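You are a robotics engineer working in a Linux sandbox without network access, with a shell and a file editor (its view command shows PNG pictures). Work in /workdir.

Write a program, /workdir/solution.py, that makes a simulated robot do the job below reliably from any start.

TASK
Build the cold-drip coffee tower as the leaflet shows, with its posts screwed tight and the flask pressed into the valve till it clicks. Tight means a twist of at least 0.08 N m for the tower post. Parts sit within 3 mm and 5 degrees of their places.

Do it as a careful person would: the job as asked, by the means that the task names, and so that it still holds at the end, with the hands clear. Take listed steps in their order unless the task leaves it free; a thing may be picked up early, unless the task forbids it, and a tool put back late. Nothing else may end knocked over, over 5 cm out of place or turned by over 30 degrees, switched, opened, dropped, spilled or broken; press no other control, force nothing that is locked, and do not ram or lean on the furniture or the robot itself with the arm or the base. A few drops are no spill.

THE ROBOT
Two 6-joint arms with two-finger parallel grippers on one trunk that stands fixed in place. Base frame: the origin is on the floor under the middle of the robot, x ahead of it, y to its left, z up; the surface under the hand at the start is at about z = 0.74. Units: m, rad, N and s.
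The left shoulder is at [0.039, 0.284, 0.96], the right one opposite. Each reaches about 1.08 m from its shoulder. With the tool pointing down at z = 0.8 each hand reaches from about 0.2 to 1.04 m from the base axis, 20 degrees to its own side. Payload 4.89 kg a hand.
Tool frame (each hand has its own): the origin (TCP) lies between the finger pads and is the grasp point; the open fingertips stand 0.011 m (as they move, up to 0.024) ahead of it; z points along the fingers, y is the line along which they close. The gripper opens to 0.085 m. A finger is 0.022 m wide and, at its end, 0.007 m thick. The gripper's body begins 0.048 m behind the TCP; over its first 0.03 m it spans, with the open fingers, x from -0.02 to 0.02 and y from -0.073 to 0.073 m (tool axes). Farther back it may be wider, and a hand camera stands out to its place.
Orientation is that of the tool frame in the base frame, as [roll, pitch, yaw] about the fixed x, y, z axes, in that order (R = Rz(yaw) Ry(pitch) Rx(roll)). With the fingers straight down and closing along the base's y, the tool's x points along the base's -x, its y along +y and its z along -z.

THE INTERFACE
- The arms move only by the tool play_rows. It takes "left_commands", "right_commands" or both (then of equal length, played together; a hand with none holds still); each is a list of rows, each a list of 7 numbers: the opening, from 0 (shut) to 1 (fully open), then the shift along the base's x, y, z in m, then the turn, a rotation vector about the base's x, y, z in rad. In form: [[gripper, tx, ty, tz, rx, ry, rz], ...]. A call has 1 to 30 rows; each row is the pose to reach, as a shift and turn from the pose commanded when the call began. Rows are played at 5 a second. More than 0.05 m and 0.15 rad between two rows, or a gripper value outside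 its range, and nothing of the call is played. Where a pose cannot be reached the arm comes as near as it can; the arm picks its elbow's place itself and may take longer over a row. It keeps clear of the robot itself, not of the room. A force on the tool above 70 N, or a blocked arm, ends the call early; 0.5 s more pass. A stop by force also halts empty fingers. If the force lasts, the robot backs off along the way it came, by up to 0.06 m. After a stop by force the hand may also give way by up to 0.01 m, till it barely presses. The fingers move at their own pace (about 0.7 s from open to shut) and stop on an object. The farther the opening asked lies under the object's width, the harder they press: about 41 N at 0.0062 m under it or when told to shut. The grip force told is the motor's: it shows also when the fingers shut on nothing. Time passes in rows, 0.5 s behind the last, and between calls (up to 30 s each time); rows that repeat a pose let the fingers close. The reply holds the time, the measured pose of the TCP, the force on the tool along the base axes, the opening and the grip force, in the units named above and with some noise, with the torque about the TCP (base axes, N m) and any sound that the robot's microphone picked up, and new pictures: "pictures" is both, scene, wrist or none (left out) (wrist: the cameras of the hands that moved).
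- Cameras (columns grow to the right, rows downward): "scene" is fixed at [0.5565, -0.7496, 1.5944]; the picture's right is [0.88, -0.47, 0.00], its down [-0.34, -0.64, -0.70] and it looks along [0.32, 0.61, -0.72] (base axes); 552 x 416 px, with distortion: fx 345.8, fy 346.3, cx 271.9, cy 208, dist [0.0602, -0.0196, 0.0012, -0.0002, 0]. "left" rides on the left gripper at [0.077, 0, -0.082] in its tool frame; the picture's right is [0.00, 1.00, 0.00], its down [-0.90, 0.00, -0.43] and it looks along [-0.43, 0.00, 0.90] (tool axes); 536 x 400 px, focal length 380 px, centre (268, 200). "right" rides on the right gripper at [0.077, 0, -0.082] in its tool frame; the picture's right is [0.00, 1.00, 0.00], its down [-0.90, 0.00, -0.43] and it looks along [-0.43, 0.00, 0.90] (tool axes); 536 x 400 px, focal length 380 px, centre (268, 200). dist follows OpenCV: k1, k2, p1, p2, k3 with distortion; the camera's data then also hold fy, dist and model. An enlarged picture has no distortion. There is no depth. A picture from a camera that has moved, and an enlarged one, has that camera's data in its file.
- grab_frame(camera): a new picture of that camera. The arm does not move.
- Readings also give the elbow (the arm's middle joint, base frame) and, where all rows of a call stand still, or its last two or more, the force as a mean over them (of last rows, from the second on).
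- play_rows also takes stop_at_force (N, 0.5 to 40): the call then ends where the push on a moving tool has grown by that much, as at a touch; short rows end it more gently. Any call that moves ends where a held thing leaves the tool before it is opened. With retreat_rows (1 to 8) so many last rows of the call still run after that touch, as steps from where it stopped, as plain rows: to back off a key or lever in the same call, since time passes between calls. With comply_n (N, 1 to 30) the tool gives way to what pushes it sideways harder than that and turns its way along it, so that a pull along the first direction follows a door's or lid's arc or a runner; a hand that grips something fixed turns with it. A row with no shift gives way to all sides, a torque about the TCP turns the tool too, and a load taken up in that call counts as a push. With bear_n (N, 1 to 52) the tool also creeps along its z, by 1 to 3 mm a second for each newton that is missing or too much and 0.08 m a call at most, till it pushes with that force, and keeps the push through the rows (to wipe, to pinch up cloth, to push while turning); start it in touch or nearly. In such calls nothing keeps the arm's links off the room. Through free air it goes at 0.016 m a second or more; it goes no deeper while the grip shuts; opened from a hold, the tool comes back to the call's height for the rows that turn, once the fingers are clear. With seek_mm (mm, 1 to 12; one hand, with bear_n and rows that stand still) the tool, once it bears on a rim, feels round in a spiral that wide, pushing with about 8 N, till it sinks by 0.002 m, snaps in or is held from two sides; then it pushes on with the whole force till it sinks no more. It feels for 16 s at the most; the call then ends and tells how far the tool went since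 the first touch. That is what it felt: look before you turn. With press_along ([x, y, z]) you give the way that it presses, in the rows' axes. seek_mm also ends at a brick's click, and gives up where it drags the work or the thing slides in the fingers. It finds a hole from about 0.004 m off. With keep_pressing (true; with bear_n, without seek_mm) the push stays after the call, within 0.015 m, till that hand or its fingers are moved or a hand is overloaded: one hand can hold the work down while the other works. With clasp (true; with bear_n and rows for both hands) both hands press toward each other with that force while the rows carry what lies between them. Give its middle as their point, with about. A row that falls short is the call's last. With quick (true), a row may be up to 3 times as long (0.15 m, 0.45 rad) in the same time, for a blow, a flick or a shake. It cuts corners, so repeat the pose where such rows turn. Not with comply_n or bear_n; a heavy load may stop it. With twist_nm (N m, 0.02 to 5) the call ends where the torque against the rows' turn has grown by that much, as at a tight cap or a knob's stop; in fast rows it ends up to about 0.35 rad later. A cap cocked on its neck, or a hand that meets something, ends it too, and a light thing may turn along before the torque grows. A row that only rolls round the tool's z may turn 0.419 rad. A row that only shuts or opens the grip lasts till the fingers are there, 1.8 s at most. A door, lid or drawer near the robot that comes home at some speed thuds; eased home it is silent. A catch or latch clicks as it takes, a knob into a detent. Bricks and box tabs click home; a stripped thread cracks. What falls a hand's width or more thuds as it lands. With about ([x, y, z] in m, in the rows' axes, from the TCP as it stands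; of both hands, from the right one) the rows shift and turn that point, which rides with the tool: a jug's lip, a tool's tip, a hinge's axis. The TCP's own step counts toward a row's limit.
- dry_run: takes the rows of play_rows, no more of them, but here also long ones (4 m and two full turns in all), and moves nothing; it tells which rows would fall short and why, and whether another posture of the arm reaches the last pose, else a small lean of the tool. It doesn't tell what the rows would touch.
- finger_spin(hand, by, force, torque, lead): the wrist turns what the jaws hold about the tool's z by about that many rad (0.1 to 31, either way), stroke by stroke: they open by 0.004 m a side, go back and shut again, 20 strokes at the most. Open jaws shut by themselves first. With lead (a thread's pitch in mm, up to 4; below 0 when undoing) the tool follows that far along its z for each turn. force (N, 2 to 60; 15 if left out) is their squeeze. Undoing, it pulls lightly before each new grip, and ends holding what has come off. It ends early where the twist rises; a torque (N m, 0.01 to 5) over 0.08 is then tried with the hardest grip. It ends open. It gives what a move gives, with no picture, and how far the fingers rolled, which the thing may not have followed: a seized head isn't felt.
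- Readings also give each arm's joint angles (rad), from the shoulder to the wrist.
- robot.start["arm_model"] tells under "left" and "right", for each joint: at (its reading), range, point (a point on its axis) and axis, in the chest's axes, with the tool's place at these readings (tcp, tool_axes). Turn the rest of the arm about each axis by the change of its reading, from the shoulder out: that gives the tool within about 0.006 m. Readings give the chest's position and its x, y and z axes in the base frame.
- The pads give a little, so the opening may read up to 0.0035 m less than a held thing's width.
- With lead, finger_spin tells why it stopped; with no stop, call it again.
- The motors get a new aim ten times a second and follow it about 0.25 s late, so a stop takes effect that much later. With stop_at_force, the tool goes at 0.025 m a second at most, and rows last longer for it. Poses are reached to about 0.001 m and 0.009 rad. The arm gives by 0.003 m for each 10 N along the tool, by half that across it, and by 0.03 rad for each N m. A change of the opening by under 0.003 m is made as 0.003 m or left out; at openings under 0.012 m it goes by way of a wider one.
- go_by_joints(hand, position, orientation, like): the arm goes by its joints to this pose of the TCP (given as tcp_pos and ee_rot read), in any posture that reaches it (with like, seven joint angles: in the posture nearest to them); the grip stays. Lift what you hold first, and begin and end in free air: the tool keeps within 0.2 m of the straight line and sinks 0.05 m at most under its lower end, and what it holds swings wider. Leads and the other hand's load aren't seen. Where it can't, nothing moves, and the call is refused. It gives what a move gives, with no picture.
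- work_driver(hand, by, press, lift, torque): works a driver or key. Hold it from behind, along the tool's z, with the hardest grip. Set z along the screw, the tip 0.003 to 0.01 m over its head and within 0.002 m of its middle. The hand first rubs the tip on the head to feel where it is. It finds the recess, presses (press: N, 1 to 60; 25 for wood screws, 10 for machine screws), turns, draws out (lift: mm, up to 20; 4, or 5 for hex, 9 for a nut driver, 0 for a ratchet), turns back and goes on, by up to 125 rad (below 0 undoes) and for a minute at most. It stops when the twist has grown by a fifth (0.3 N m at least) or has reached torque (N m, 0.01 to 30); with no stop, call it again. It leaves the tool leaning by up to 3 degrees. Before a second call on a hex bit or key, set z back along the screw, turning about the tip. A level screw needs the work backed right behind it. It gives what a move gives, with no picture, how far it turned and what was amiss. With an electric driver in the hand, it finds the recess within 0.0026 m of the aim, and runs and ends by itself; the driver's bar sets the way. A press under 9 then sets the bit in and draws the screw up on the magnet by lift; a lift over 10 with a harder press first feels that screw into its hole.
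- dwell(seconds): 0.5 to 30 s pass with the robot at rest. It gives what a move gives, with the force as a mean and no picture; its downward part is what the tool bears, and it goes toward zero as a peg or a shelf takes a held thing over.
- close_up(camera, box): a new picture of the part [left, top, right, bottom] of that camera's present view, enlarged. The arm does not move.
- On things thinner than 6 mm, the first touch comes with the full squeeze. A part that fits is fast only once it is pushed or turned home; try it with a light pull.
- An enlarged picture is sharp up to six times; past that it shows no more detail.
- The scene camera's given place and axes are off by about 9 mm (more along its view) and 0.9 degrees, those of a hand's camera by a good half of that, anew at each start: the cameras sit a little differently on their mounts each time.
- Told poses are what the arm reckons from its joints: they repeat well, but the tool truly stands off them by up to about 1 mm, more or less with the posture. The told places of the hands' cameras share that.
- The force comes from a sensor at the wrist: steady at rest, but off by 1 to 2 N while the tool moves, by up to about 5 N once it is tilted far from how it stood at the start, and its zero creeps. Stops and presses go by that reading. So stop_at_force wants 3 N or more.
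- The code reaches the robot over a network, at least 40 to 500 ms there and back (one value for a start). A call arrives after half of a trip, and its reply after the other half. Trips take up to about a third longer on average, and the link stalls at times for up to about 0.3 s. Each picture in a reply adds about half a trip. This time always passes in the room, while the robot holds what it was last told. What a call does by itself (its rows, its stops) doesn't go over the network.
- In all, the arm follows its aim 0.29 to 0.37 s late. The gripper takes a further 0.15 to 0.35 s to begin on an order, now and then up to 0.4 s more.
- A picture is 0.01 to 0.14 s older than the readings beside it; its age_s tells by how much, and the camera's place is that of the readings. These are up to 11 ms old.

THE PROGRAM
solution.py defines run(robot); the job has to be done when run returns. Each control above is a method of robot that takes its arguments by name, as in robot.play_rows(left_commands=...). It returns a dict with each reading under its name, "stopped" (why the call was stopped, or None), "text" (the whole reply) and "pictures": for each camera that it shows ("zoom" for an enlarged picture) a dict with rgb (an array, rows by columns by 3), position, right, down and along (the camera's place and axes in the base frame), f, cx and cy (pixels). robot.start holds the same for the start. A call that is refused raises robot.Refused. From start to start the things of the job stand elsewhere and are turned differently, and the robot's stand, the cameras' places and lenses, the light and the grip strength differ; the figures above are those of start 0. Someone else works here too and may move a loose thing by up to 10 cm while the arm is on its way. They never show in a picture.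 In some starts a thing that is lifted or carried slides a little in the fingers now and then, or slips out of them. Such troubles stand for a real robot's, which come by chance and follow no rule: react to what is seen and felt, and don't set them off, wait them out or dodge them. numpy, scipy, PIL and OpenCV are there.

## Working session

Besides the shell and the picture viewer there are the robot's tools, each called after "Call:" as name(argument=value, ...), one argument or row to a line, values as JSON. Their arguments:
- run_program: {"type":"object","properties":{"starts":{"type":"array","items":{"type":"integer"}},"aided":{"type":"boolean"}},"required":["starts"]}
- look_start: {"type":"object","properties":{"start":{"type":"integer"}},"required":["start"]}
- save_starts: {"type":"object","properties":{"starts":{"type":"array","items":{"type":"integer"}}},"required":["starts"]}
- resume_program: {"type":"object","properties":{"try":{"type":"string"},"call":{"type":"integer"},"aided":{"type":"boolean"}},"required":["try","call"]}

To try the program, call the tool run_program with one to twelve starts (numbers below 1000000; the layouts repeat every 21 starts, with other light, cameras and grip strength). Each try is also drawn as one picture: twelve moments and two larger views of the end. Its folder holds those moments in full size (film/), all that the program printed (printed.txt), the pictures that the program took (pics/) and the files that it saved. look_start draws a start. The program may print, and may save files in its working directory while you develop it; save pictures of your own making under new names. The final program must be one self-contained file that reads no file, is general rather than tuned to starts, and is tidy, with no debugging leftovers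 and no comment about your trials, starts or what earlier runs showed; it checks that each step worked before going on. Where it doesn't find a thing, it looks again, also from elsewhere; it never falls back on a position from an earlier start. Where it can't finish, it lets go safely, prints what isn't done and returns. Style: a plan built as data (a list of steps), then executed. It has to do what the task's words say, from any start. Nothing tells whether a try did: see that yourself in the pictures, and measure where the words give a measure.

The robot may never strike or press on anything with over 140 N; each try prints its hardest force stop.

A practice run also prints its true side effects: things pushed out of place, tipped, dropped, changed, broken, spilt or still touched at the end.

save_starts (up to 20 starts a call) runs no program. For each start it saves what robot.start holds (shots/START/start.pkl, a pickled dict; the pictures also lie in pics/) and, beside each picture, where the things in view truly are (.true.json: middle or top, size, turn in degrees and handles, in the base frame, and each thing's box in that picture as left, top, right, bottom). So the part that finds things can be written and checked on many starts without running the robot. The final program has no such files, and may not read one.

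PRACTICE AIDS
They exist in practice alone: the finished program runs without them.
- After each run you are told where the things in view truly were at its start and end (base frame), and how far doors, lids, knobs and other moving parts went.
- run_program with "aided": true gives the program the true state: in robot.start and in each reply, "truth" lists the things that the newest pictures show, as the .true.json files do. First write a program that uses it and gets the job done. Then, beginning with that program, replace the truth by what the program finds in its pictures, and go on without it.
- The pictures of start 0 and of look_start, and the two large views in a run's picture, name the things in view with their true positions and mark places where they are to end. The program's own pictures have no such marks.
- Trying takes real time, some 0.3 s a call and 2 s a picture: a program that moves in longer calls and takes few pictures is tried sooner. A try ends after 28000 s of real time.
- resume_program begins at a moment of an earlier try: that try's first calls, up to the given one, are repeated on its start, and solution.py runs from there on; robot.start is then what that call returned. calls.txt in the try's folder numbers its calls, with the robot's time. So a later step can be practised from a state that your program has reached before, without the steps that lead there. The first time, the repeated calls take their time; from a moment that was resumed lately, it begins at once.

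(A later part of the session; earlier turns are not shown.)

```bash
cd /workdir; cat src/i*
```

```text
# ---------------------------------------------------------------- building

LEAD, THREAD_DEPTH, FEWEST_RADIANS = 1.25, 3.5 * MM, 15
TIGHT, WIDE, EASY, HARDEST_PRESS = 0.14, 0.07, 4.0, 58
RECESS_FLOOR = TABLE + 0.018


@dataclass(eq=False)
class Step:
    """A part goes onto another, with its lowest point so high above the other's. The last stretch is inside."""
    words: str
    action: object
    part: Kind = None
    onto: Kind = None
    height: float = 0
    inside: float = 0
    corner: int = None


def bearers(bench, step):
    """The built parts that take the step's part."""
    things = [thing for thing in bench.all(step.onto) if thing.state == 'built']
    if step.onto is POST:
        base = bench.all(BASE)[0].pose
        things.sort(key=lambda post: (bearing(base.inverse().place(post.pose.p)) + 1) % (2 * np.pi))
        return things if step.corner is None else things[step.corner:step.corner + 1]
    return things


def goal(bench, step):
    things = bearers(bench, step)
    middle = np.mean([thing.pose.p for thing in things], 0)
    frame = Pose(middle + step.height * MM * UP, yawed(bearing(things[0].pose.p - middle)))
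    if step.part is POST:
        return frame.shifted(HOLE_CIRCLE * MM * level(things[0].pose.yaw + THIRDS[step.corner]))
    return frame


def tower_stop(bench, step, thing):
    return Stop(bench, thing, goal(bench, step), False, step.inside * MM)


def next_part(bench, step):
    """A part for the step. Of several, one that has fallen comes first, then one that the others don't hem in."""
    return min((thing for thing in bench.all(step.part) if thing.state != 'built'),
               key=lambda thing: (thing.pose.tilt < 0.2, thing.pose.p[1] + thing.pose.p[0] / 2))


def foresee(bench, site, plan):
    """For each step that fits a part: the step, its part and the bench as it will be by then."""
    copies = {thing: Thing(thing.kind, thing.pose, thing.state) for thing in bench.things}
    later = replace(bench, things=list(copies.values()))
    base = later.all(BASE)[0]
    base.pose, base.state = Pose(site, base.pose.R), 'built'
    for step in plan:
        if step.onto:
            part = next_part(later, step)
            yield step, next(thing for thing in copies if copies[thing] is part), later, part
            part.pose, part.state = goal(later, step), 'built'


def plan_relay(bench, thing, site, later, part, step):
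    """A move to a free spot from which the part can go into the tower by the time of its step."""
    start, end = Stop(bench, thing, thing.pose, True), tower_stop(later, step, part)
    best, least, tilt = None, np.inf, leaving_tilt(thing)
    for count, pose in enumerate(free_spots(bench, thing, site, tilt) if plan_move(start, start) else ()):
        rest = Pose(np.r_[pose.place(thing.kind.middle)[:2], TABLE]) if tilt == TIPPING else pose
        onward = plan_move(Stop(later, part, rest, True), end)
        move = onward and plan_move(start, Stop(bench, thing, pose, False))
        if move and move.cost + onward.cost < least:
            best, least = move, move.cost + onward.cost
        if least < EASY + 0.3 * count:
            break
    return best


def probe_offsets(spread):
    """Shifts at which a part is tried: none, then rings of that spacing."""
    rings = [(1, 6)] if spread == 0.001 else [(1, 6), (2, 12)] if spread else []
    return [np.zeros(3)] + [ring * spread * level(2 * np.pi * k / count) for ring, count in rings for k in range(count)]


class Builder(Hands):
    def __init__(self, robot, plan):
        super().__init__(robot)
        self.plan, self.done, self.tower_in_doubt, self.clicked = plan, {}, False, False

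    def tower(self):
        return [thing for thing in self.bench.things if thing.state == 'built']

    def survey(self, step):
        bench, views = self.bench, []
        for arm in self.arms.values():
            arm.shift(Pose(np.r_[arm.pose.p[:2], max(SAFE_HEIGHT, arm.pose.p[2])], arm.pose.R), 0.04)
        bench.things = []
        for arm in self.arms.values():
            for pose in survey_poses(arm.side):
                self.travel(arm, pose)
                views.append(arm.look())
        bench.map_table(views)
        bench.take_stock(views)
        bench.calibrate(views)
        for place in [(x, y, TABLE) for y in (-0.3, 0.0, 0.4) for x in (0.65, 0.9)]:
            if bench.missing():
                views.append(self.look_at(np.array(place), 0.5, (0.0, 0.3)))
                bench.take_stock(views)
        if set(bench.missing()) - {BLOCK}:
            raise Trouble('not in view: ' + ', '.join(kind.name for kind in bench.missing()))
        for arm in reversed(self.arms.values()):
            views += self.circle_base(arm)
        bench.calibrate(views)
        bench.refit(views)
        bench.calibrate(views)
        bench.map_table(views)
        audit(self)  # DEV

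    def circle_base(self, arm):
        """Views of the base from near and far with the wrist rolled, which tell how the camera sits."""
        top, views = self.bench.all(BASE)[0].pose.p + BASE.height * UP, []
        tilts, headings = combinations(np.arange(0, 0.8, 0.1), np.arange(-0.9, 1, 0.3))
        leans = yawed(bearing(top - shoulder(arm.side)) + headings) @ pitched(tilts) @ FINGERS_DOWN
        for distance, roll in ((0.3, 2), (0.3, 0), (0.3, -2), (0.13, -2), (0.13, 0), (0.13, 2)):
            tools = backed(Pose(top, leans @ yawed(roll * SIDES[arm.side])), distance)
            cost = awkwardness(self.space(arm), [tools]) + tilts + 0.1 * np.abs(headings)
            if cost.min() < 2:
                self.travel(arm, tools[cost.argmin()])
                views.append(arm.look())
        return views

    def find_lost(self):
        if self.tower_in_doubt:
            self.find_tower()
        for _ in self.bench.things:
            for thing in [thing for thing in self.bench.things if thing.state == 'lost'][:1]:
                self.find_again(thing)

    def find_tower(self):
        """Finds the base again, with all that is built on it. While it is bare, its site is chosen anew."""
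        tower, base, views = self.tower(), self.bench.all(BASE)[0], []
        for _ in range(3):
            views.append(self.look_at(base.middle, 0.55, (0.0, 0.2, 0.4), views))
        found = Search(BASE, views, self.bench.present(*tower)).best(stances(BASE), self.bench.is_possible)
        if not found:
            raise Trouble('the tower is nowhere in view')
        change = alike(base, found.pose) @ base.pose.inverse()
        shift = norm(found.pose.p - base.pose.p)
        for thing in tower:
            thing.pose = change @ thing.pose
        self.tower_in_doubt = False
        self.just_found.add(base)
        if tower == [base] and shift > 0.01:
            base.state = 'loose'
            raise Trouble('the base has been moved')

    def relay(self, thing, move):
        self.set_down(self.take(thing, move), move.end)

    def next_relay(self, site):
        """The next part to put aside, being in the base's way or out of reach once the tower stands, and its move."""
        hemmed_in = None
        for step, thing, later, part in foresee(self.bench, site, self.plan):
            if crowding(self.bench, thing, site[None])[0] > 0 and thing.kind is not POST or not plan_move(
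                    Stop(later, part, part.pose, True), tower_stop(later, step, part)):
                move = plan_relay(self.bench, thing, site, later, part, step)
                if move:
                    return thing, move
                if crowding(self.bench, thing, site[None])[0] > 0:
                    hemmed_in = thing
        if hemmed_in:
            raise Trouble('no way to put the %s aside' % hemmed_in.kind.name)
        return None

    def place_base(self, step):
        """Clears a site that both arms reach, and slides the base there."""
        base, site = self.bench.all(BASE)[0], choose_site(self.bench)
        say('site', site, 'from', base.pose.p)  # DEV
        for _ in range(20):
            self.find_lost()
            relay = self.next_relay(site)
            if relay:
                self.relay(*relay)
            elif norm(site - base.pose.p) > 0.008:
                self.slide_base(base, site)
            else:
                base.state = 'built'
                return base
        raise Trouble('the base did not get to its site')

    def slide_base(self, base, site):
        """Draws the base along by its recess, with the fingers shut."""
        way = (site - base.pose.p) / norm(site - base.pose.p)
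        tilts, headings, rolls = combinations(np.arange(0, 0.7, 0.1), np.arange(-1.2, 1.3, 0.3), np.arange(12) * np.pi / 6)
        options = []
        for arm in self.arms.values():
            turns = yawed(bearing(base.pose.p - shoulder(arm.side)) + headings) @ pitched(tilts) @ FINGERS_DOWN @ yawed(rolls)
            tips = np.linspace(base.pose.p + 0.014 * way, site + 0.026 * way, 5) + (RECESS_FLOOR - TABLE) * UP
            tips = np.vstack([tips, tips[[0, -1]] + STANDOFF * UP])
            cost = 2 * tilts + 0.3 * np.abs(np.sin(rolls)) + awkwardness(
                Space(arm.side, self.bench.drums(base), hand_spheres(0)), [backed(Pose(tip, turns), fingertip(0)) for tip in tips])
            options.append((cost.min(), arm, backed(Pose(tips[0], turns[cost.argmin()]), fingertip(0))))
        least, arm, tool = min(options, key=lambda option: option[0])
        if least == np.inf:
            raise Trouble('the base is out of reach')
        arm.opening, before = 0.0, base.pose.p
        self.travel(arm, tool.shifted(STANDOFF * UP))
        self.locate(base, self.look(arm))
        if any(thing.state == 'lost' for thing in self.bench.things):
            return
        tool = tool.shifted(base.pose.p - before)
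        arm.shift(tool.shifted(0.02 * UP))
        arm.way_out = tool.shifted(STANDOFF * UP)
        if not arm.feel(tool.shifted(-0.008 * UP), 4, 0.002) or arm.pose.p[2] > tool.p[2] + 0.004:
            base.state = 'lost'
            raise Trouble('the fingers did not find the recess')
        say('recess at', (arm.pose.p - tool.p) / MM, arm.side, 'tilt', np.degrees(np.pi - tool.tilt))  # DEV
        whole = site - base.pose.p + 0.012 * way
        count = int(norm(whole) / 0.004) + 1
        for rows in np.array_split(np.arange(count), count // 30 + 1):
            arm.rows([[*(whole * (row + 1) / count), 0, 0, 0] for row in range(len(rows))], bear_n=15, press_along=[0, 0, -1])
        base.pose, arm.way_out = Pose(site, base.pose.R), arm.pose.shifted(STANDOFF * UP)
        self.leave(arm)
        if not self.bench.search(base, [self.look_at(site, 0.33, (0.0, 0.2))]):
            base.state = 'lost'
        say('base now', (base.pose.p - site) / MM)  # DEV

    def fit_part(self, step):
        """Seats a part in the tower, unless it has slipped right into its place."""
        for thing in self.bench.all(step.part):
            if thing.state == 'lost' and norm((thing.pose.p - goal(self.bench, step).p)[:2]) < 0.04:
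                if self.confirm(thing, step, []):
                    return thing
        arm = self.fetch(step)
        thing = arm.load
        self.seat(arm, step, self.carry(arm, tower_stop(self.bench, step, thing))[1])
        if thing.kind is FLASK:
            self.press(arm)
        arm.nudge(0.0007 * UP)
        self.let_go(arm)
        if not self.confirm(thing, step, [self.look(arm)]):
            raise Trouble('the %s did not stay in its place' % thing.kind.name)
        return thing

    def fetch(self, step):
        """Takes the step's part in a grip that suits its place, by way of free spots if it has to be gripped anew."""
        bench = self.bench
        for _ in range(4):
            self.find_lost()
            thing = next_part(bench, step)
            move = plan_move(Stop(bench, thing, thing.pose, True), tower_stop(bench, step, thing))
            if move:
                return self.take(thing, move)
            relay = plan_relay(bench, thing, bench.all(BASE)[0].pose.p, bench, thing, step)
            if not relay:
                break
            self.relay(thing, relay)
        thing.state = 'lost'
        raise Trouble('no grip takes the %s to its place' % thing.kind.name)

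    def sight_tower(self, view, turned=False):
        """Fits the tower's place, and then its heading too, if the picture shows enough of it."""
        ghosts, base = {thing: Thing(thing.kind, thing.pose) for thing in self.tower()}, self.bench.all(BASE)[0]
        for yaw, reaches in ((FIRM, (12, 6)), (0.1, (8, 4, 2) if turned else (3, 2))):
            body = Body(list(ghosts.values()), [0.01, 0.01, FIRM, FIRM, FIRM, yaw], Pose(ghosts[base].pose.p))
            fit([body], [view], self.bench.present(*ghosts), reaches)
        say('  tower', (ghosts[base].pose.p - base.pose.p)[:2] / MM, np.degrees(wrapped(ghosts[base].pose.yaw - base.pose.yaw)), 'support', body.support, body.marks)  # DEV
        show(view, list(ghosts.values()), self.bench.present(*ghosts))  # DEV
        if body.marks >= 35 and body.found:
            for thing, ghost in ghosts.items():
                thing.pose = ghost.pose
        elif body.marks >= 35 and base not in self.just_found:
            self.tower_in_doubt = True
            raise Trouble('the tower is not where it was')

    def aim_at(self, arm, step, view=None):
        """Looks at the load and the tower, and sets the load right above its place."""
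        if not view:
            view = self.look(arm)
            self.check_hold(arm, view)
        if arm.imprint.likeness < 0.2:
            raise Trouble('the %s has turned in the fingers' % step.part.name)
        self.sight_tower(view)
        things = bearers(self.bench, step)
        place = goal(self.bench, step)
        if step.onto is not BASE:
            ghosts = [Thing(thing.kind, thing.pose) for thing in things]
            body = fit([Body(ghosts, STANDING, Pose(place.p))], [view], self.bench.present(*things), (3, 2))
            say('  bearer', (ghosts[0].pose.p - things[0].pose.p)[:2] / MM, 'merit', body.merit, body.marks)  # DEV
            show(view, ghosts, self.bench.present(*things))  # DEV
            place = place.shifted((ghosts[0].pose.p - things[0].pose.p).clip(-0.0015, 0.0015) * (body.merit > 0.5))
        above = arm.holding_at(Pose(np.r_[place.p[:2], arm.load.pose.p[2]], place.R))
        self.check_way(arm, [above, arm.holding_at(place)])
        arm.shift(above)
        arm.way_out = Pose(np.r_[arm.aim.p[:2], arm.way_out.p[2]], arm.aim.R)
        return place

    def seat(self, arm, step, view):
        """Aims, from near by in the end, and feels the load into its place. After a miss it looks again."""
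        hover = step.inside * MM + 0.05
        for spread in (0, 0.001, 0.0015, 0.0025):
            place, view = self.aim_at(arm, step, view), None
            if arm.load.pose.p[2] - place.p[2] > hover + 0.05:
                if arm.feel(arm.holding_at(place.shifted(hover * UP)), 6):
                    raise Trouble('the hand met the tower')
                place = self.aim_at(arm, step)
            if step.part is POST:
                self.gauge(arm, place)
            if any(self.lower(arm, place.shifted(offset), step) for offset in probe_offsets(spread)):
                return
            self.withdraw(arm, place.p[2] + hover)
        self.tower_in_doubt = True
        raise Trouble('the %s does not go into its place' % step.part.name)

    def gauge(self, arm, place):
        """Touches the base beside the hole with the post, which tells how far it reaches below the fingers."""
        base = self.bench.all(BASE)[0].pose
        spot = Pose(base.p + 0.85 * (place.p - base.p) * [1, 1, 0] + BASE.height * UP)
        arm.shift(arm.holding_at(Pose(np.r_[spot.p[:2], arm.load.pose.p[2]])))
        if not arm.feel(arm.holding_at(spot.shifted(0.006 * UP))):
            if not arm.feel(arm.holding_at(spot.shifted(-0.03 * UP)), 4, 0.002):
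                raise Trouble('the post does not reach the base')
        say('  gauge', (arm.load.pose.p - spot.p) / MM)  # DEV
        arm.hold = arm.hold.shifted((spot.p - arm.load.pose.p)[2] * arm.pose.R[2])
        arm.nudge(0.003 * UP)

    def lower(self, arm, place, step):
        """Lowers the load over this place and gives way to sideways pushes. Tells whether it went all the way."""
        def height():
            return arm.load.pose.p[2] - place.p[2]
        slack = min(0.003, step.inside * MM / 2) + 0.008 * (step.part is FLASK)
        arm.nudge((arm.holding_at(place).p - arm.aim.p) * [1, 1, 0])
        free, blocks = arm.force, 0
        for _ in range(24):
            near = height() < 0.012
            touched = arm.feel(arm.aim.shifted(-(height() + 0.005 if near else min(height() - 0.008, 0.04)) * UP),
                               4, 0.002 if near else 0.004)
            arm.nudge(-0.001 * touched * UP)
            push = arm.force - free
            say('  lower', touched, (arm.load.pose.p - place.p) / MM, 'push', push, 'Tz', arm.torque[2])  # DEV
            blocked, sideways = touched and push[2] > 2, push * [1, 1, 0]
            if height() < (slack if blocked else -0.003):
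                return True
            blocks += blocked
            on_posts = step.part.sides and height() < step.inside * MM - 0.006
            if blocks > (10 if on_posts else 3) or blocked and not on_posts and norm(sideways) < 1.2:
                break
            if norm(sideways) > 1.2:
                arm.nudge(0.0015 * blocked * UP + sideways * (0.0007 / norm(sideways) if blocked else 0.00015))
            if blocked and on_posts:
                arm.wiggle(min(0.001 + 0.0004 * blocks, 0.003), GIVE * (push[2] - 4))
        arm.nudge(0.003 * UP)
        return False

    def withdraw(self, arm, height):
        """Lifts the load to that height, with less force than would lift the tower. If it sticks, it is let go."""
        for _ in range(6):
            if not arm.feel(arm.aim.shifted(max(0.001, height - arm.load.pose.p[2]) * UP), 6):
                return
            arm.nudge(-0.001 * UP)
            arm.wiggle(0.002, 0)
        thing = arm.load
        self.let_go(arm)
        thing.state = 'lost'
        raise Trouble('the %s is stuck' % thing.kind.name)

    def press(self, arm):
        """Presses the flask down till it clicks, and on till it is home. The push is kept upright as it grows."""
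        free, enough = arm.force * [1, 1, 0], HARDEST_PRESS
        for _ in range(45):
            if not self.clicked and ('snap' in arm.sounds or 'click' in arm.sounds):
                self.clicked, enough = True, min(HARDEST_PRESS + 4, max(arm.force[2], 10) + 8)
            if arm.force[2] > enough:
                break
            arm.nudge(-0.0013 * UP + 0.0001 * (arm.force - free) * [1, 1, 0])
            say('  press', arm.load.pose.p, arm.force, arm.width / MM, arm.reply.get('heard'))  # DEV
        arm.shift(arm.aim.shifted(GIVE * max(arm.force[2], 0) * UP))
        if not self.clicked:
            raise Trouble('the flask did not click')

    def confirm(self, thing, step, views):
        """Tells whether a part is in its place, from the side too if the given view doesn't show that."""
        thing.state = 'loose'
        for count in range(4):
            if count == len(views):
                point = goal(self.bench, step).place(thing.kind.middle)
                views.append(self.look_at(point, 0.3, (0.6, 0.9) if count % 2 else (0.4, 0.7), views))
                self.sight_tower(views[-1])
            thing.pose = alike(thing, goal(self.bench, step))
            ghost = Thing(thing.kind, thing.pose)
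            body = fit([Body([ghost], STANDING, Pose(thing.pose.p))], views[-1:], self.bench.present(thing), (5, 3, 2))
            say('confirm', thing.kind.name, (ghost.pose.p - thing.pose.p) / MM, 'merit', body.merit, body.support, body.marks)  # DEV
            show(views[-1], [ghost], self.bench.present(thing))  # DEV
            if body.merit > 0.4 and norm(ghost.pose.p - thing.pose.p) < 0.004:
                thing.state = 'built' if thing.kind is not FLASK or self.clicked else 'loose'
                return thing.state == 'built'
        thing.state = 'lost'
        return False

    def screw_post(self, step):
        """Turns the post by its shaft till the twist rises. A rise before the thread has run in is tried again."""
        post, options = self.done[self.plan[self.plan.index(step) - 1]], []
        tools = (post.pose @ grips(POST)[0].tool).spun(np.arange(24) * np.pi / 12)
        for arm in self.arms.values():
            cost = awkwardness(Space(arm.side, self.bench.drums(), hand_spheres(WIDE)), [tools])
            cost += norm(tools.p - arm.pose.p, axis=1) + 0.05 * norm(turn_of(tools.R @ arm.pose.R.T), axis=1)
            options.append((cost.min(), arm, tools[cost.argmin()]))
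        least, arm, tool = min(options, key=lambda option: option[0])
        if least == np.inf:
            raise Trouble('the post is out of reach')
        arm.set_opening(WIDE)
        self.travel(arm, tool)
        stop, stops, rolled = None, 0, 0
        while rolled < 30 and stops < (1 if rolled > FEWEST_RADIANS else 3):
            stop = arm.call('finger_spin', hand=arm.side, by=31 - rolled, force=25, torque=TIGHT, lead=LEAD)
            stops, rolled = stops + bool(stop), rolled + max(abs(arm.reply['fingers rolled']), 1)
        say('screwed', arm.side, stop, rolled, (arm.pose.p - tool.p) / MM)  # DEV
        arm.set_opening(WIDE)
        if not stop or 'torque' not in stop:
            raise Trouble('the post did not come tight')
        post.pose = post.pose.shifted(-THREAD_DEPTH * UP)
        self.sight_tower(self.look_at(self.bench.all(BASE)[0].middle, 0.48, (0.0, 0.2, 0.4)), turned=True)
        return post

    def stand_back(self, step):
        self.park(*self.arms.values())

    def recover(self):
        """Gets the hands clear, and puts a part that is still held back where it was taken from."""
        self.done = {step: thing for step, thing in self.done.items() if not thing or thing.state == 'built'}
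        self.bench.shunned[self.last_grip] += 0.7
        for arm in list(self.arms.values()) * 2:
            if arm.load and arm.width < arm.opening + 0.002:
                arm.load.state, arm.load = 'lost', None
            try:
                if arm.load and arm.way_out:
                    self.withdraw(arm, arm.load.pose.p[2] + arm.way_out.p[2] - arm.pose.p[2])
                self.leave(arm)
                if arm.load:
                    self.put_back(arm)
            except Trouble as trouble:
                print('while getting clear:', trouble)

    def give_up(self):
        """Lowers a part that is still held till it touches, lets go of it, and moves the hands clear."""
        for arm in self.arms.values():
            with suppress(Trouble):
                if arm.load:
                    arm.way_out = arm.aim
                    arm.feel(arm.aim.shifted((TABLE - arm.pose.p[2]) * UP), 3.5)
                    self.let_go(arm)
            with suppress(Trouble):
                self.park(arm)
```

```bash
cd /workdir; cat dev.py; cat ed.py; cat dry.py
```

```text
# ---- development helpers (not part of the final program)
import pickle, time
class View0:
    def __init__(s, arm, pic): s.pic=pic
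def keep(name, arm, pic=None, **more):
    pic = pic or arm.reply['pictures'][arm.side]
    pickle.dump(dict(pic=pic, side=arm.side, tcp=arm.pose.p, R=arm.pose.R, width=arm.width, truth=arm.reply.get('truth'), **more), open(name+'.pkl','wb'))
    cv2.imwrite(name+'.png', pic['rgb'][..., ::-1])
KINDS = {'weighted tower base':BASE,'tower post':POST,'glass carafe':CARAFE,'china funnel':FUNNEL,'large cup holder':LARGE_HOLDER,'small cup holder':SMALL_HOLDER,'grounds cup':CUP,'drip spreader':SPREADER,'brass finial':FINIAL,'drip valve':VALVE,'water flask':FLASK,'flask lid':LID}
def true_things(truth):
    out=[]
    for t in truth:
        k=KINDS.get(t['name'])
        if not k: continue
        c=np.array(t['centre'],float); yaw=np.radians(t['yaw']); R=yawed(yaw+np.pi/2)
        if t['tilt']>2 and k is FLASK and t.get('handles'):
            a=np.array(t['handles'][0])-c; R=swing(UP,a/norm(a))
        p=c-R@UP*k.height/2
        if k in (LARGE_HOLDER,SMALL_HOLDER): p=p-R@[0.0185,0,0]
        if t['tilt']==0 and abs(p[2]-TABLE)<0.001: p[2]=TABLE
        out.append(Thing(k,Pose(p,R)))
    return out
class FakeArm:
    def __init__(s, side): s.side=side; s.mount=CAMERA; s.table_tint=None
def load_views(pattern, arms=None):
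    import glob
    arms = arms or {s:FakeArm(s) for s in SIDES}; out=[]
    for f in sorted(glob.glob(pattern)):
        d=pickle.load(open(f,'rb')); a=arms[d['side']]; a.pose=Pose(d['tcp'],d['R']); a.width=d['width']
        v=View(a,d['pic']); v.raw=d['pic']['rgb']; v.name=f.split('/')[-1][:-4]; v.data=d; out.append(v)
    return out
def overlay(view, things, others=(), scale=2, reach=2, crop=None):
    im=cv2.resize(view.raw,None,fx=scale,fy=scale,interpolation=cv2.INTER_CUBIC); allp=[]
    for t in things:
        for P,N,c in view.outline(t,view.hulls({*things,*others})):
            if not len(P): continue
            uv=view.project(t.pose.place(P)); q,g,h=view.edges(uv,N,c,reach); allp.append(uv)
            for a,b,k,m in zip(uv,q,g,h):
                ok=k*m>0.35 and norm(a-b)<1.5
                cv2.circle(im,tuple((((a+.5)*scale-.5)*8).round().astype(int)),8,(0,255,0) if ok else (0,200,255) if k>0.5 and norm(a-b)<1 else (255,0,255),-1,shift=3)
    if crop and allp:
        c=(np.vstack(allp).min(0)+np.vstack(allp).max(0))/2*scale
        im=cv2.getRectSubPix(im,(crop,crop),tuple(map(float,c.round())))
    return im[::-1,::-1]
def sheet(ims, cols, name='v/a.png'):
    h=max(i.shape[0] for i in ims); w=max(i.shape[1] for i in ims); M=np.zeros(((len(ims)+cols-1)//cols*h,cols*w,3),np.uint8)
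    for k,i in enumerate(ims): M[k//cols*h:k//cols*h+i.shape[0],k%cols*w:k%cols*w+i.shape[1]]=i
    cv2.imwrite(name,M[...,::-1])
LOG=[]
STATE=dict(n=0,calls=0,quiet=False,shown=0)
def say(*a):
    if STATE['quiet']: return
    def f(x):
        if isinstance(x,np.ndarray): return '['+' '.join(('%.3f' if 0.4<abs(x.ravel()[-1])<1.3 and x.size==3 and 0.4<x[0]<1.2 and 0.73<x[2]<1.3 and abs(x[1])<0.8 else '%.1f')%v for v in x.ravel())+']'
        if isinstance(x,(float,np.floating)): return '%.2f'%x
        return str(x)
    with open('log.txt','a') as o: print('%d/%d'%(STATE['calls'],STATE['n']),*map(f,a),file=o)
def note(*a):
    with open('trace.txt','a') as o: print('     ',*[x.round(1) if isinstance(x,np.ndarray) else x for x in a],file=o)
def trace(arm,control,k):
    r=arm.reply; rows=k.get(arm.side+'_commands',[[0]*7]); extra={a:b for a,b in r.items() if not a.startswith(('left','right','chest')) and a not in ('text','pictures','time_s','truth') and b is not None}
    with open('trace.txt','a') as o: print(STATE['calls'],'t%.0f'%r['time_s'],arm.side[0],control[:6],len(rows),(np.array(rows[-1][1:4])/MM).round(1),'p',(arm.pose.p/MM).round(1),'F',arm.force,'T',r[arm.side+'_ft_torque'],'w%.1f'%(arm.width/MM),str(extra)[:150] if extra else '',file=o)
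def errors(arm):
    out=[]; T=true_things(arm.reply.get('truth') or [])
    for t in STATE['builder'].bench.things:
        c=[u for u in T if u.kind is t.kind]
        if c and t.state in ('held','built'):
            u=min(c,key=lambda u:norm(u.middle-t.middle)); e=(u.middle-t.middle)/MM
            if t.state=='held' or norm(e)>1.8: out.append('%s%s %s t%.0f'%('*'*(t.state=='held'),t.kind.name[:5],e.round(1),[x['tilt'] for x in arm.reply['truth'] if KINDS.get(x['name']) is t.kind and norm(np.array(x['centre'])-u.middle)<0.03][0]))
    if out: say('    true-est',*out)
def remember(arm):
    STATE['n']+=1; pic=arm.reply['pictures'][arm.side]
    pickle.dump(dict(pic=pic,side=arm.side,tcp=arm.pose.p,R=arm.pose.R,width=arm.width,mount=(arm.mount.p,arm.mount.R),tint=arm.table_tint,
        truth=arm.reply.get('truth'),things=[(t.kind.name,t.pose.p,t.pose.R,t.state) for t in STATE['builder'].bench.things]),open('view%03d.pkl'%STATE['n'],'wb'))
    STATE['raw']=pic['rgb']; errors(arm)
def show(view,things,others):
    view.raw=STATE['raw']; im=overlay(view,things,others,scale=1); STATE['shown']+=1
    im=np.ascontiguousarray(im); cv2.putText(im,'%d %s'%(STATE['n'],things[0].kind.name),(4,392),0,0.6,(255,255,0),2)
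    cv2.imwrite('fit%03d_%03d.jpg'%(STATE['n'],STATE['shown']),im[...,::-1],[cv2.IMWRITE_JPEG_QUALITY,92])
def audit(b):
    say('mounts',*[(CAMERA.inverse()@a.mount).p/MM for a in b.arms.values()],[(t.kind.name,t.middle.round(3)[:2].tolist()) for t in b.bench.things if t.kind in (FLASK,BLOCK)])
ALLK={k.name:k for k in (BASE,POST,CARAFE,FUNNEL,LARGE_HOLDER,SMALL_HOLDER,CUP,SPREADER,FINIAL,VALVE,FLASK,LID,RACK,BLOCK,LEAFLET)}
def checkpoint(b,step):
    k=b.plan.index(step); say('== step',k,step.words,'t',max(a.reply['time_s'] for a in b.arms.values()),'cpu',round(time.process_time()),'MB',__import__('resource').getrusage(0).ru_maxrss//1024)
    T=b.bench.things
    pickle.dump(dict(things=[(t.kind.name,t.pose.p,t.pose.R,t.state) for t in T],edge=b.bench.edge,calls=STATE['calls'],n=STATE['n'],
        arms={s:(a.mount.p,a.mount.R,a.table_tint,a.opening) for s,a in b.arms.items()},done={b.plan.index(s):(T.index(t) if t in T else None) for s,t in b.done.items()}),open('state%02d_%d.pkl'%(k,STATE['calls']),'wb'))
def load_state(b,f):
    d=pickle.load(open(f,'rb')) if isinstance(f,str) else f; T=[Thing(ALLK[n],Pose(p,R),s) for n,p,R,s in d['things']]
    b.bench.things,b.bench.edge=T,d['edge']
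    if len(d.get('leaflet',())):
        l=d['leaflet'][0]; back=np.cross(UP,l[3:6]); T.append(Thing(LEAFLET,Pose(l[:3]-0.01*UP-0.0545*back,yawed(bearing(back))),'fixed'))
    for s,(p,R,tint,o) in d['arms'].items(): a=b.arms[s]; a.mount,a.table_tint,a.opening=Pose(p,R),tint,o
    b.done={b.plan[k]:(None if i is None else T[i]) for k,i in d['done'].items()}; STATE['calls'],STATE['n']=d['calls'],d['n']
RESUME=None
def restore(b):
    STATE['builder']=b
    class Counting:
        def __init__(s,r): s.r=r; s.Refused=r.Refused
        def __getattr__(s,name):
            def f(**k):
                STATE['calls']+=1; return getattr(s.r,name)(**k)
            return f
    for a in b.arms.values(): a.robot=Counting(a.robot)
    if RESUME:
        import base64; load_state(b,pickle.loads(base64.b64decode(RESUME)))
def load_view(f):
    d=pickle.load(open(f,'rb')); a=FakeArm(d['side']); a.pose=Pose(d['tcp'],d['R']); a.width=d['width']; a.mount=Pose(*d['mount']); a.table_tint=d['tint']
    v=View(a,d['pic']); v.raw=d['pic']['rgb']; v.things=[Thing(ALLK[n],Pose(p,R),s) for n,p,R,s in d['things']]; v.truth=d['truth']; return v
def wire(v,pose,profiles,box,scale=4):
    x0,y0,x1,y1=box; im=cv2.resize(v.raw[y0:y1,x0:x1],None,fx=scale,fy=scale,interpolation=cv2.INTER_CUBIC).astype(float)
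    im=np.clip((im-im.mean())*1.8+130,0,255).astype(np.uint8)
    for prof,col in profiles:
        uv=v.project(pose.place(np.vstack([ring(*p) for p in prof]))); h=cv2.convexHull(uv.astype(np.float32))[:,0]
        for a,b in zip(h,np.roll(h,-1,0)):
            for s in np.arange(0,1,5/max(norm(b-a),5)):
                q=a+(b-a)*s; cv2.circle(im,tuple((((q-[x0,y0]+.5)*scale-.5)*8).round().astype(int)),8,col,-1,shift=3)
    return im[::-1,::-1]
def builder_of(f):
    b=Builder.__new__(Builder); b.bench,b.plan,b.arms=Bench(),PLAN,{s:FakeArm(s) for s in SIDES}; load_state(b,f); return b
def plan_view(bench,marks=(),size=700):
    im=np.full((int(size*.62),size,3),230,np.uint8); k=size/1.5
    px=lambda p:np.c_[(0.85-p[:,1])*k,(1.3-p[:,0])*k].round().astype(np.int32)
    cv2.polylines(im,[px(bench.edge)],True,(0,0,0))
    for t in bench.present():
        for s in t.kind.solids: cv2.polylines(im,[cv2.convexHull(px(t.pose.place(s.points)))],True,(160,60,0))
        cv2.putText(im,t.kind.name[:3],tuple(px(t.middle[None])[0].tolist()),0,0.4,(0,0,200))
    for m in marks: cv2.polylines(im,[px(np.atleast_2d(m))],False,(0,160,0),2) if np.ndim(m)>1 else cv2.circle(im,tuple(px(m[None])[0].tolist()),3,(255,0,0),-1)
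    return im
def desc(m): return '%s%d%s:%.1f'%(m.side[0],np.degrees(np.arccos(-m.grip.tool.R[2,2])).round(),'u' if m.grip.tool.R[2,0]<=0 else 'o',m.cost) if m else 'NONE'
def verify(b,thing,views):
    tr=[x for x in views[-1].arm.reply.get('truth') or [] if KINDS.get(x['name']) is thing.kind]
    if tr: x=min(tr,key=lambda x:norm(x['centre']-thing.middle)); say('    true-est',(x['centre']-thing.middle)/MM,'true tilt',x['tilt'])
    show(views[-1],[thing],b.bench.present(thing))
def sub(f,a,b,n=1):
    s=open(f).read(); assert s.count(a)>=1,(f,a); open(f,'w').write(s.replace(a,b) if n==0 else s.replace(a,b,n))
def between(f,a,b,new):
    s=open(f).read(); i=s.index(a); j=s.index(b,i) if b else len(s); open(f,'w').write(s[:i]+new+s[j:])
import glob
A,B,C,D,E,F,G,H,I,J=sorted(glob.glob('/workdir/src/*.py'))[:10]
"""Offline walk through the whole plan with a kinematic stand-in for the robot and blank pictures."""
exec(open('plan_test.py').read().split('def desc')[0])
import os,traceback
class Fake:
    class Refused(Exception): pass
    def __init__(s,start):
        s.pose={k:Pose(np.array(start[k+'_tcp_pos']),Rotation.from_euler('xyz',start[k+'_ee_rot']).as_matrix()) for k in SIDES}; s.w={k:.085 for k in SIDES}; s.t=0; s.start=s.reply(); s.least=1
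    def reply(s,**more):
        r=dict(stopped=None,text='',time_s=s.t,pictures={k:dict(rgb=np.full((400,536,3),130,np.uint8),f=380,cx=268,cy=200) for k in SIDES})
        for k in SIDES: r.update({k+'_tcp_pos':s.pose[k].p,k+'_ee_rot':Rotation.from_matrix(s.pose[k].R).as_euler('xyz'),k+'_ft_force':np.zeros(3),k+'_ft_torque':np.zeros(3),k+'_gripper_width':s.w[k]})
        r.update(more); return r
    def play_rows(s,**k):
        side='left' if 'left_commands' in k else 'right'; rows=np.array(k[side+'_commands']); assert 1<=len(rows)<=30
        P=Pose(s.pose[side].p+rows[:,1:4],turn(rows[:,4:])@s.pose[side].R); allp=np.vstack([s.pose[side].p,P.p]); allR=np.concatenate([s.pose[side].R[None],P.R])
        assert norm(np.diff(allp,axis=0),axis=1).max()<0.05 and norm(turn_of(allR[1:]@np.swapaxes(allR[:-1],1,2)),axis=1).max()<0.15
        s.least=min(s.least,joint_slack(posture(side,P)[0]).min())
        s.pose[side]=P[-1]; o=rows[-1,0]*.085; s.t+=len(rows)*.2+1
        if abs(o-s.o.get(side,-1))>1e-9: s.w[side]=o+SQUEEZE if s.closing else o
        s.o[side]=o; return s.reply(heard='click')
    o={}; closing=False
    def finger_spin(s,**k): return s.reply(stopped='torque asked',**{'fingers rolled':18.4})
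Body.merit=property(lambda s:0.8); Body.found=property(lambda s:True); View.lacks=lambda s,t:False
def fit(bodies,*a,**k): bodies[0].marks=50; return bodies[0]
def show(*a): pass
def remember(a): pass
def trace(*a): pass
def note(*a): pass
def checkpoint(*a): pass
Bench.search=lambda s,t,v:True
so=Arm.set_opening
def set_opening(a,o): R.closing=sys._getframe(1).f_code.co_name=='take' and o<a.opening; so(a,o); R.closing=False
Arm.set_opening=set_opening
fe=Arm.feel
def feel(a,goal,force=5,stride=.005): fe(a,goal.shifted(UP*{.002:.008,.0015:.008}.get(stride,0)),force,stride); return stride in(.002,.0015)
Arm.feel=feel
class Imprint:
    likeness=1
    def __init__(s,*a): pass
    def follow(s,v): return Pose(np.zeros(3))
def lower(s,arm,place,slack): arm.shift(arm.holding_at(place)); return True
Builder.press=lambda s,a:setattr(s,'clicked',True)
Builder.lower=lower; Builder.gauge=lambda *a:None
tk=Hands.take
def take(s,t,m): OUT.append('%s %s%d%s'%(t.kind.name[:3],m.side[0],np.degrees(np.arccos(-m.grip.tool.R[2,2])).round(),'u' if m.grip.tool.R[2,0]<=0 else 'o')); return tk(s,t,m)
Hands.take=take
def survey(s,step):
    for arm in s.arms.values(): arm.shift(Pose(np.r_[arm.pose.p[:2],max(SAFE_HEIGHT,arm.pose.p[2])],arm.pose.R),0.04); arm.table_tint=np.zeros(2)
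    s.bench=bench_of(S)
    for t in s.bench.things:
        if t.kind is FLASK: t.pose=t.settled(stances(FLASK))[0]
    s.park(*s.arms.values())
PLAN[0].action=survey
def restore(b): pass
for S in map(int,sys.argv[1:]):
    R=Fake(pickle.load(open('shots/%d/start.pkl'%S,'rb'))); R.o={}; OUT=[]; t0=time.process_time(); print('==',S,flush=True)
    try: run(R)
    except Exception: traceback.print_exc()
    print('  ',', '.join(OUT),'| sim %.0f cpu %.0f slack %.2f'%(R.t,time.process_time()-t0,R.least),flush=True)
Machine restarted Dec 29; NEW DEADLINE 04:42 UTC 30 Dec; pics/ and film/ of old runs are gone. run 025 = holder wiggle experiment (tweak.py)
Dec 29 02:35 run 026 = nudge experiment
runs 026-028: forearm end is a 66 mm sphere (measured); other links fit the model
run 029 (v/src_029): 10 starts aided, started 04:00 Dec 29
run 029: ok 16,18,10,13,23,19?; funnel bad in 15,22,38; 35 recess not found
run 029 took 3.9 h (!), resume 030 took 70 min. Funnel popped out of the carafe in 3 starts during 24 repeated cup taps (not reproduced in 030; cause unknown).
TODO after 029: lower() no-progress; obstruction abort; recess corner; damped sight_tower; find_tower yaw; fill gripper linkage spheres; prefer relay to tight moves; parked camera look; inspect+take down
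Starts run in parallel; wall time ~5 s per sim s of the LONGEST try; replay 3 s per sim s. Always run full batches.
```

```bash
cd /workdir; for d in runs/029_start*; do echo "== $d"; awk '/== step 11/,/== step 12/' $d/log.txt | grep -c lower; grep -h "funne" $d/log.txt | grep true-est | head -2 | cut -c1-150; grep "== step" $d/log.txt | tail -1; done; awk '/== step 11/,/== step 13/' runs/029_start22/log.txt | cut -c1-170 | head -70
```

```text
== runs/029_start10
213
225/59     true-est *funne [-0.  -0.5 -0. ] t0
228/60     true-est *funne [ 0.1 -1.  -0.5] t0
1307/126 == step 20 move the hands clear t 2646.80 cpu 158 MB 287
== runs/029_start13
8
207/48     true-est *funne [-0.5 -0.3  0. ] t0
210/49     true-est *funne [-0.1 -0.5  0.1] t0
514/91 == step 20 move the hands clear t 1348.90 cpu 106 MB 297
== runs/029_start15
19
792/92     true-est *funne [ 0.1  0.4 -0. ] t0
795/93     true-est *funne [-0.2  0.6  0.2] t0
1101/136 == step 20 move the hands clear t 2711.50 cpu 160 MB 291
== runs/029_start16
4
210/50     true-est *funne [-0.2 -0.2 -0. ] t1
213/51     true-est *funne [-0.5  0.5  0.4] t1
479/93 == step 20 move the hands clear t 1416.80 cpu 115 MB 292
== runs/029_start18
5
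201/45     true-est *funne [ 0.  -0.1 -0. ] t0
204/46     true-est *funne [-0.3 -0.5 -0.3] t0
536/104 == step 20 move the hands clear t 1437.30 cpu 111 MB 287
== runs/029_start19
27
214/54     true-est *funne [ 0.3 -0.7 -0. ] t0
217/55     true-est *funne [ 0.3 -0.5  0.7] t1
551/105 == step 20 move the hands clear t 1420.30 cpu 126 MB 290
== runs/029_start22
49
58/22     true-est *funne [-0.3 -0.1 -0. ] t0
61/23     true-est *funne [-1.   0.6  0.2] t0
618/96 == step 20 move the hands clear t 1614.60 cpu 114 MB 284
== runs/029_start23
6
196/47     true-est *funne [ 0.3  0.7 -0. ] t0
199/48     true-est *funne [-0.7 -0.3  0.5] t0
469/92 == step 20 move the hands clear t 1435.00 cpu 107 MB 286
== runs/029_start35
0
89/31     true-est *funne [ 0.3  0.6 -0. ] t0
92/32     true-est *funne [-0.3 -0.  -0.1] t0
185/60 == step 1 set the base in its place t 575.20 cpu 132 MB 282
== runs/029_start38
27
187/44     true-est *funne [ 0.5  1.2 -0. ] t0
190/45     true-est *funne [ 0.3  0.5 -0.3] t1
501/88 == step 20 move the hands clear t 1393.10 cpu 97 MB 290
255/57 == step 11 put the cup in the large holder t 913.90 cpu 91 MB 284
255/57 take cup right tilt 0.00 under
258/58 locate cup [0.2 0.3 -0.0] tilt 0.00 0.74 0.75 merit 0.75
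261/58   width 56.00 force [0.1 0.2 2.6]
262/59     true-est *cup [ 0.1 -1.  -0. ] t0
262/59   stands 0.60 [-0.1 0.3 -0.0] 0.60 0.53 0.35 0.15 0.24
265/60     true-est *cup [ 0.9 -0.2 -0.3] t1
265/60   hold 0.66
265/60   tower [0.0 -0.3] -0.12 support 0.80 277
265/60   bearer [0.2 -0.6] merit 0.96 23
269/60   lower False [-0.0 0.3 68.5] push [-0.9 0.2 -0.8] Tz 0.05
271/60   lower False [0.2 0.2 28.2] push [-0.6 0.2 -1.2] Tz 0.03
273/60   lower False [-0.0 0.3 8.1] push [-1.1 0.7 -1.0] Tz 0.04
276/60   lower True [-0.5 0.4 0.2] push [-0.0 0.5 1.6] Tz 0.04
278/60   lower True [-0.5 0.4 0.2] push [-0.1 0.5 1.7] Tz 0.04
280/60   lower True [-0.5 0.4 0.2] push [-0.1 0.5 1.6] Tz 0.03
282/60   lower True [-0.5 0.4 0.2] push [-0.2 0.5 1.7] Tz 0.03
284/60   lower True [-0.6 0.4 0.2] push [-0.1 0.4 1.7] Tz 0.03
286/60   lower True [-0.6 0.4 0.2] push [-0.2 0.5 1.7] Tz 0.03
288/60   lower True [-0.6 0.4 0.2] push [-0.2 0.5 1.7] Tz 0.03
290/60   lower True [-0.6 0.4 0.2] push [-0.2 0.6 1.7] Tz 0.03
292/60   lower True [-0.6 0.4 0.2] push [-0.2 0.5 1.8] Tz 0.02
294/60   lower True [-0.7 0.4 0.2] push [-0.2 0.5 1.8] Tz 0.02
296/60   lower True [-0.7 0.4 0.2] push [-0.2 0.5 1.8] Tz 0.03
298/60   lower True [-0.7 0.4 0.2] push [-0.2 0.5 1.8] Tz 0.03
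300/60   lower True [-0.7 0.4 0.2] push [-0.2 0.5 1.9] Tz 0.03
302/60   lower True [-0.7 0.4 0.2] push [-0.2 0.5 1.8] Tz 0.02
304/60   lower True [-0.7 0.4 0.2] push [-0.3 0.5 1.9] Tz 0.03
306/60   lower True [-0.7 0.4 0.2] push [-0.2 0.5 1.8] Tz 0.03
308/60   lower True [-0.8 0.3 0.2] push [-0.2 0.5 1.8] Tz 0.03
310/60   lower True [-0.8 0.3 0.2] push [-0.2 0.5 1.9] Tz 0.03
312/60   lower True [-0.8 0.3 0.2] push [-0.2 0.5 1.8] Tz 0.04
314/60   lower True [-0.8 0.3 0.2] push [-0.2 0.6 1.8] Tz 0.02
316/60   lower True [-0.8 0.3 0.2] push [-0.2 0.5 1.8] Tz 0.03
319/61     true-est *cup [ 0.9 -0.8 -0. ] t0
319/61   hold 0.72
319/61   tower [0.1 0.2] -0.05 support 0.77 356
319/61   bearer [0.0 -0.5] merit 1.00 34
323/61   lower False [0.7 -0.1 28.3] push [0.9 0.6 0.1] Tz 0.04
325/61   lower True [0.8 -0.3 15.3] push [0.4 0.6 0.0] Tz 0.01
327/61   lower False [0.5 -0.3 7.6] push [0.6 1.4 0.1] Tz 0.06
330/61   lower True [0.6 -0.3 0.3] push [0.5 0.6 1.5] Tz 0.05
332/61   lower True [0.6 -0.3 0.3] push [0.6 0.6 1.6] Tz 0.05
334/61   lower True [0.6 -0.3 0.3] push [0.5 0.7 1.6] Tz 0.05
336/61   lower True [0.6 -0.3 0.2] push [0.4 0.7 1.6] Tz 0.05
338/61   lower True [0.6 -0.3 0.2] push [0.5 0.7 1.6] Tz 0.04
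340/61   lower True [0.6 -0.3 0.2] push [0.5 0.7 1.6] Tz 0.05
342/61   lower True [0.6 -0.3 0.2] push [0.6 0.8 1.6] Tz 0.04
344/61   lower True [0.6 -0.3 0.2] push [0.5 0.8 1.7] Tz 0.05
346/61   lower True [0.6 -0.3 0.2] push [0.5 0.7 1.6] Tz 0.05
348/61   lower True [0.6 -0.3 0.2] push [0.5 0.8 1.6] Tz 0.05
350/61   lower True [0.6 -0.3 0.2] push [0.5 0.8 1.6] Tz 0.05
352/61   lower True [0.5 -0.3 0.2] push [0.6 0.8 1.6] Tz 0.04
354/61   lower True [0.5 -0.3 0.2] push [0.5 0.8 1.6] Tz 0.05
356/61   lower True [0.5 -0.3 0.2] push [0.5 0.8 1.6] Tz 0.05
358/61   lower True [0.5 -0.3 0.2] push [0.5 0.8 1.6] Tz 0.05
360/61   lower True [0.5 -0.3 0.2] push [0.5 0.8 1.6] Tz 0.05
362/61   lower True [0.5 -0.3 0.2] push [0.5 0.8 1.6] Tz 0.04
364/61   lower True [0.5 -0.3 0.2] push [0.5 0.8 1.6] Tz 0.05
366/61   lower True [0.5 -0.4 0.2] push [0.6 0.9 1.6] Tz 0.04
368/61   lower True [0.4 -0.3 0.2] push [0.6 0.8 1.5] Tz 0.05
370/61   lower True [0.5 -0.4 0.2] push [0.5 0.8 1.6] Tz 0.04
374/61   lower True [0.1 -0.2 0.1] push [1.7 0.4 2.1] Tz 0.03
378/62     true-est funne [1.2 3.2 5.5] t16
378/62 confirm cup [0.9 -0.4 -0.0] merit 0.67 0.49 156
378/62 == step 12 lay the spreader in the cup t 1111.10 cpu 95 MB 284
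378/62 take spreader left tilt 0.00 under
381/63     true-est funne [1.2 3.2 5.5] t16
381/63 locate spreader [-0.4 -0.4 0.0] tilt 0.00 1.00 0.99 merit 1.00
384/63   width 12.20 force [-0.4 0.0 -0.5]
```

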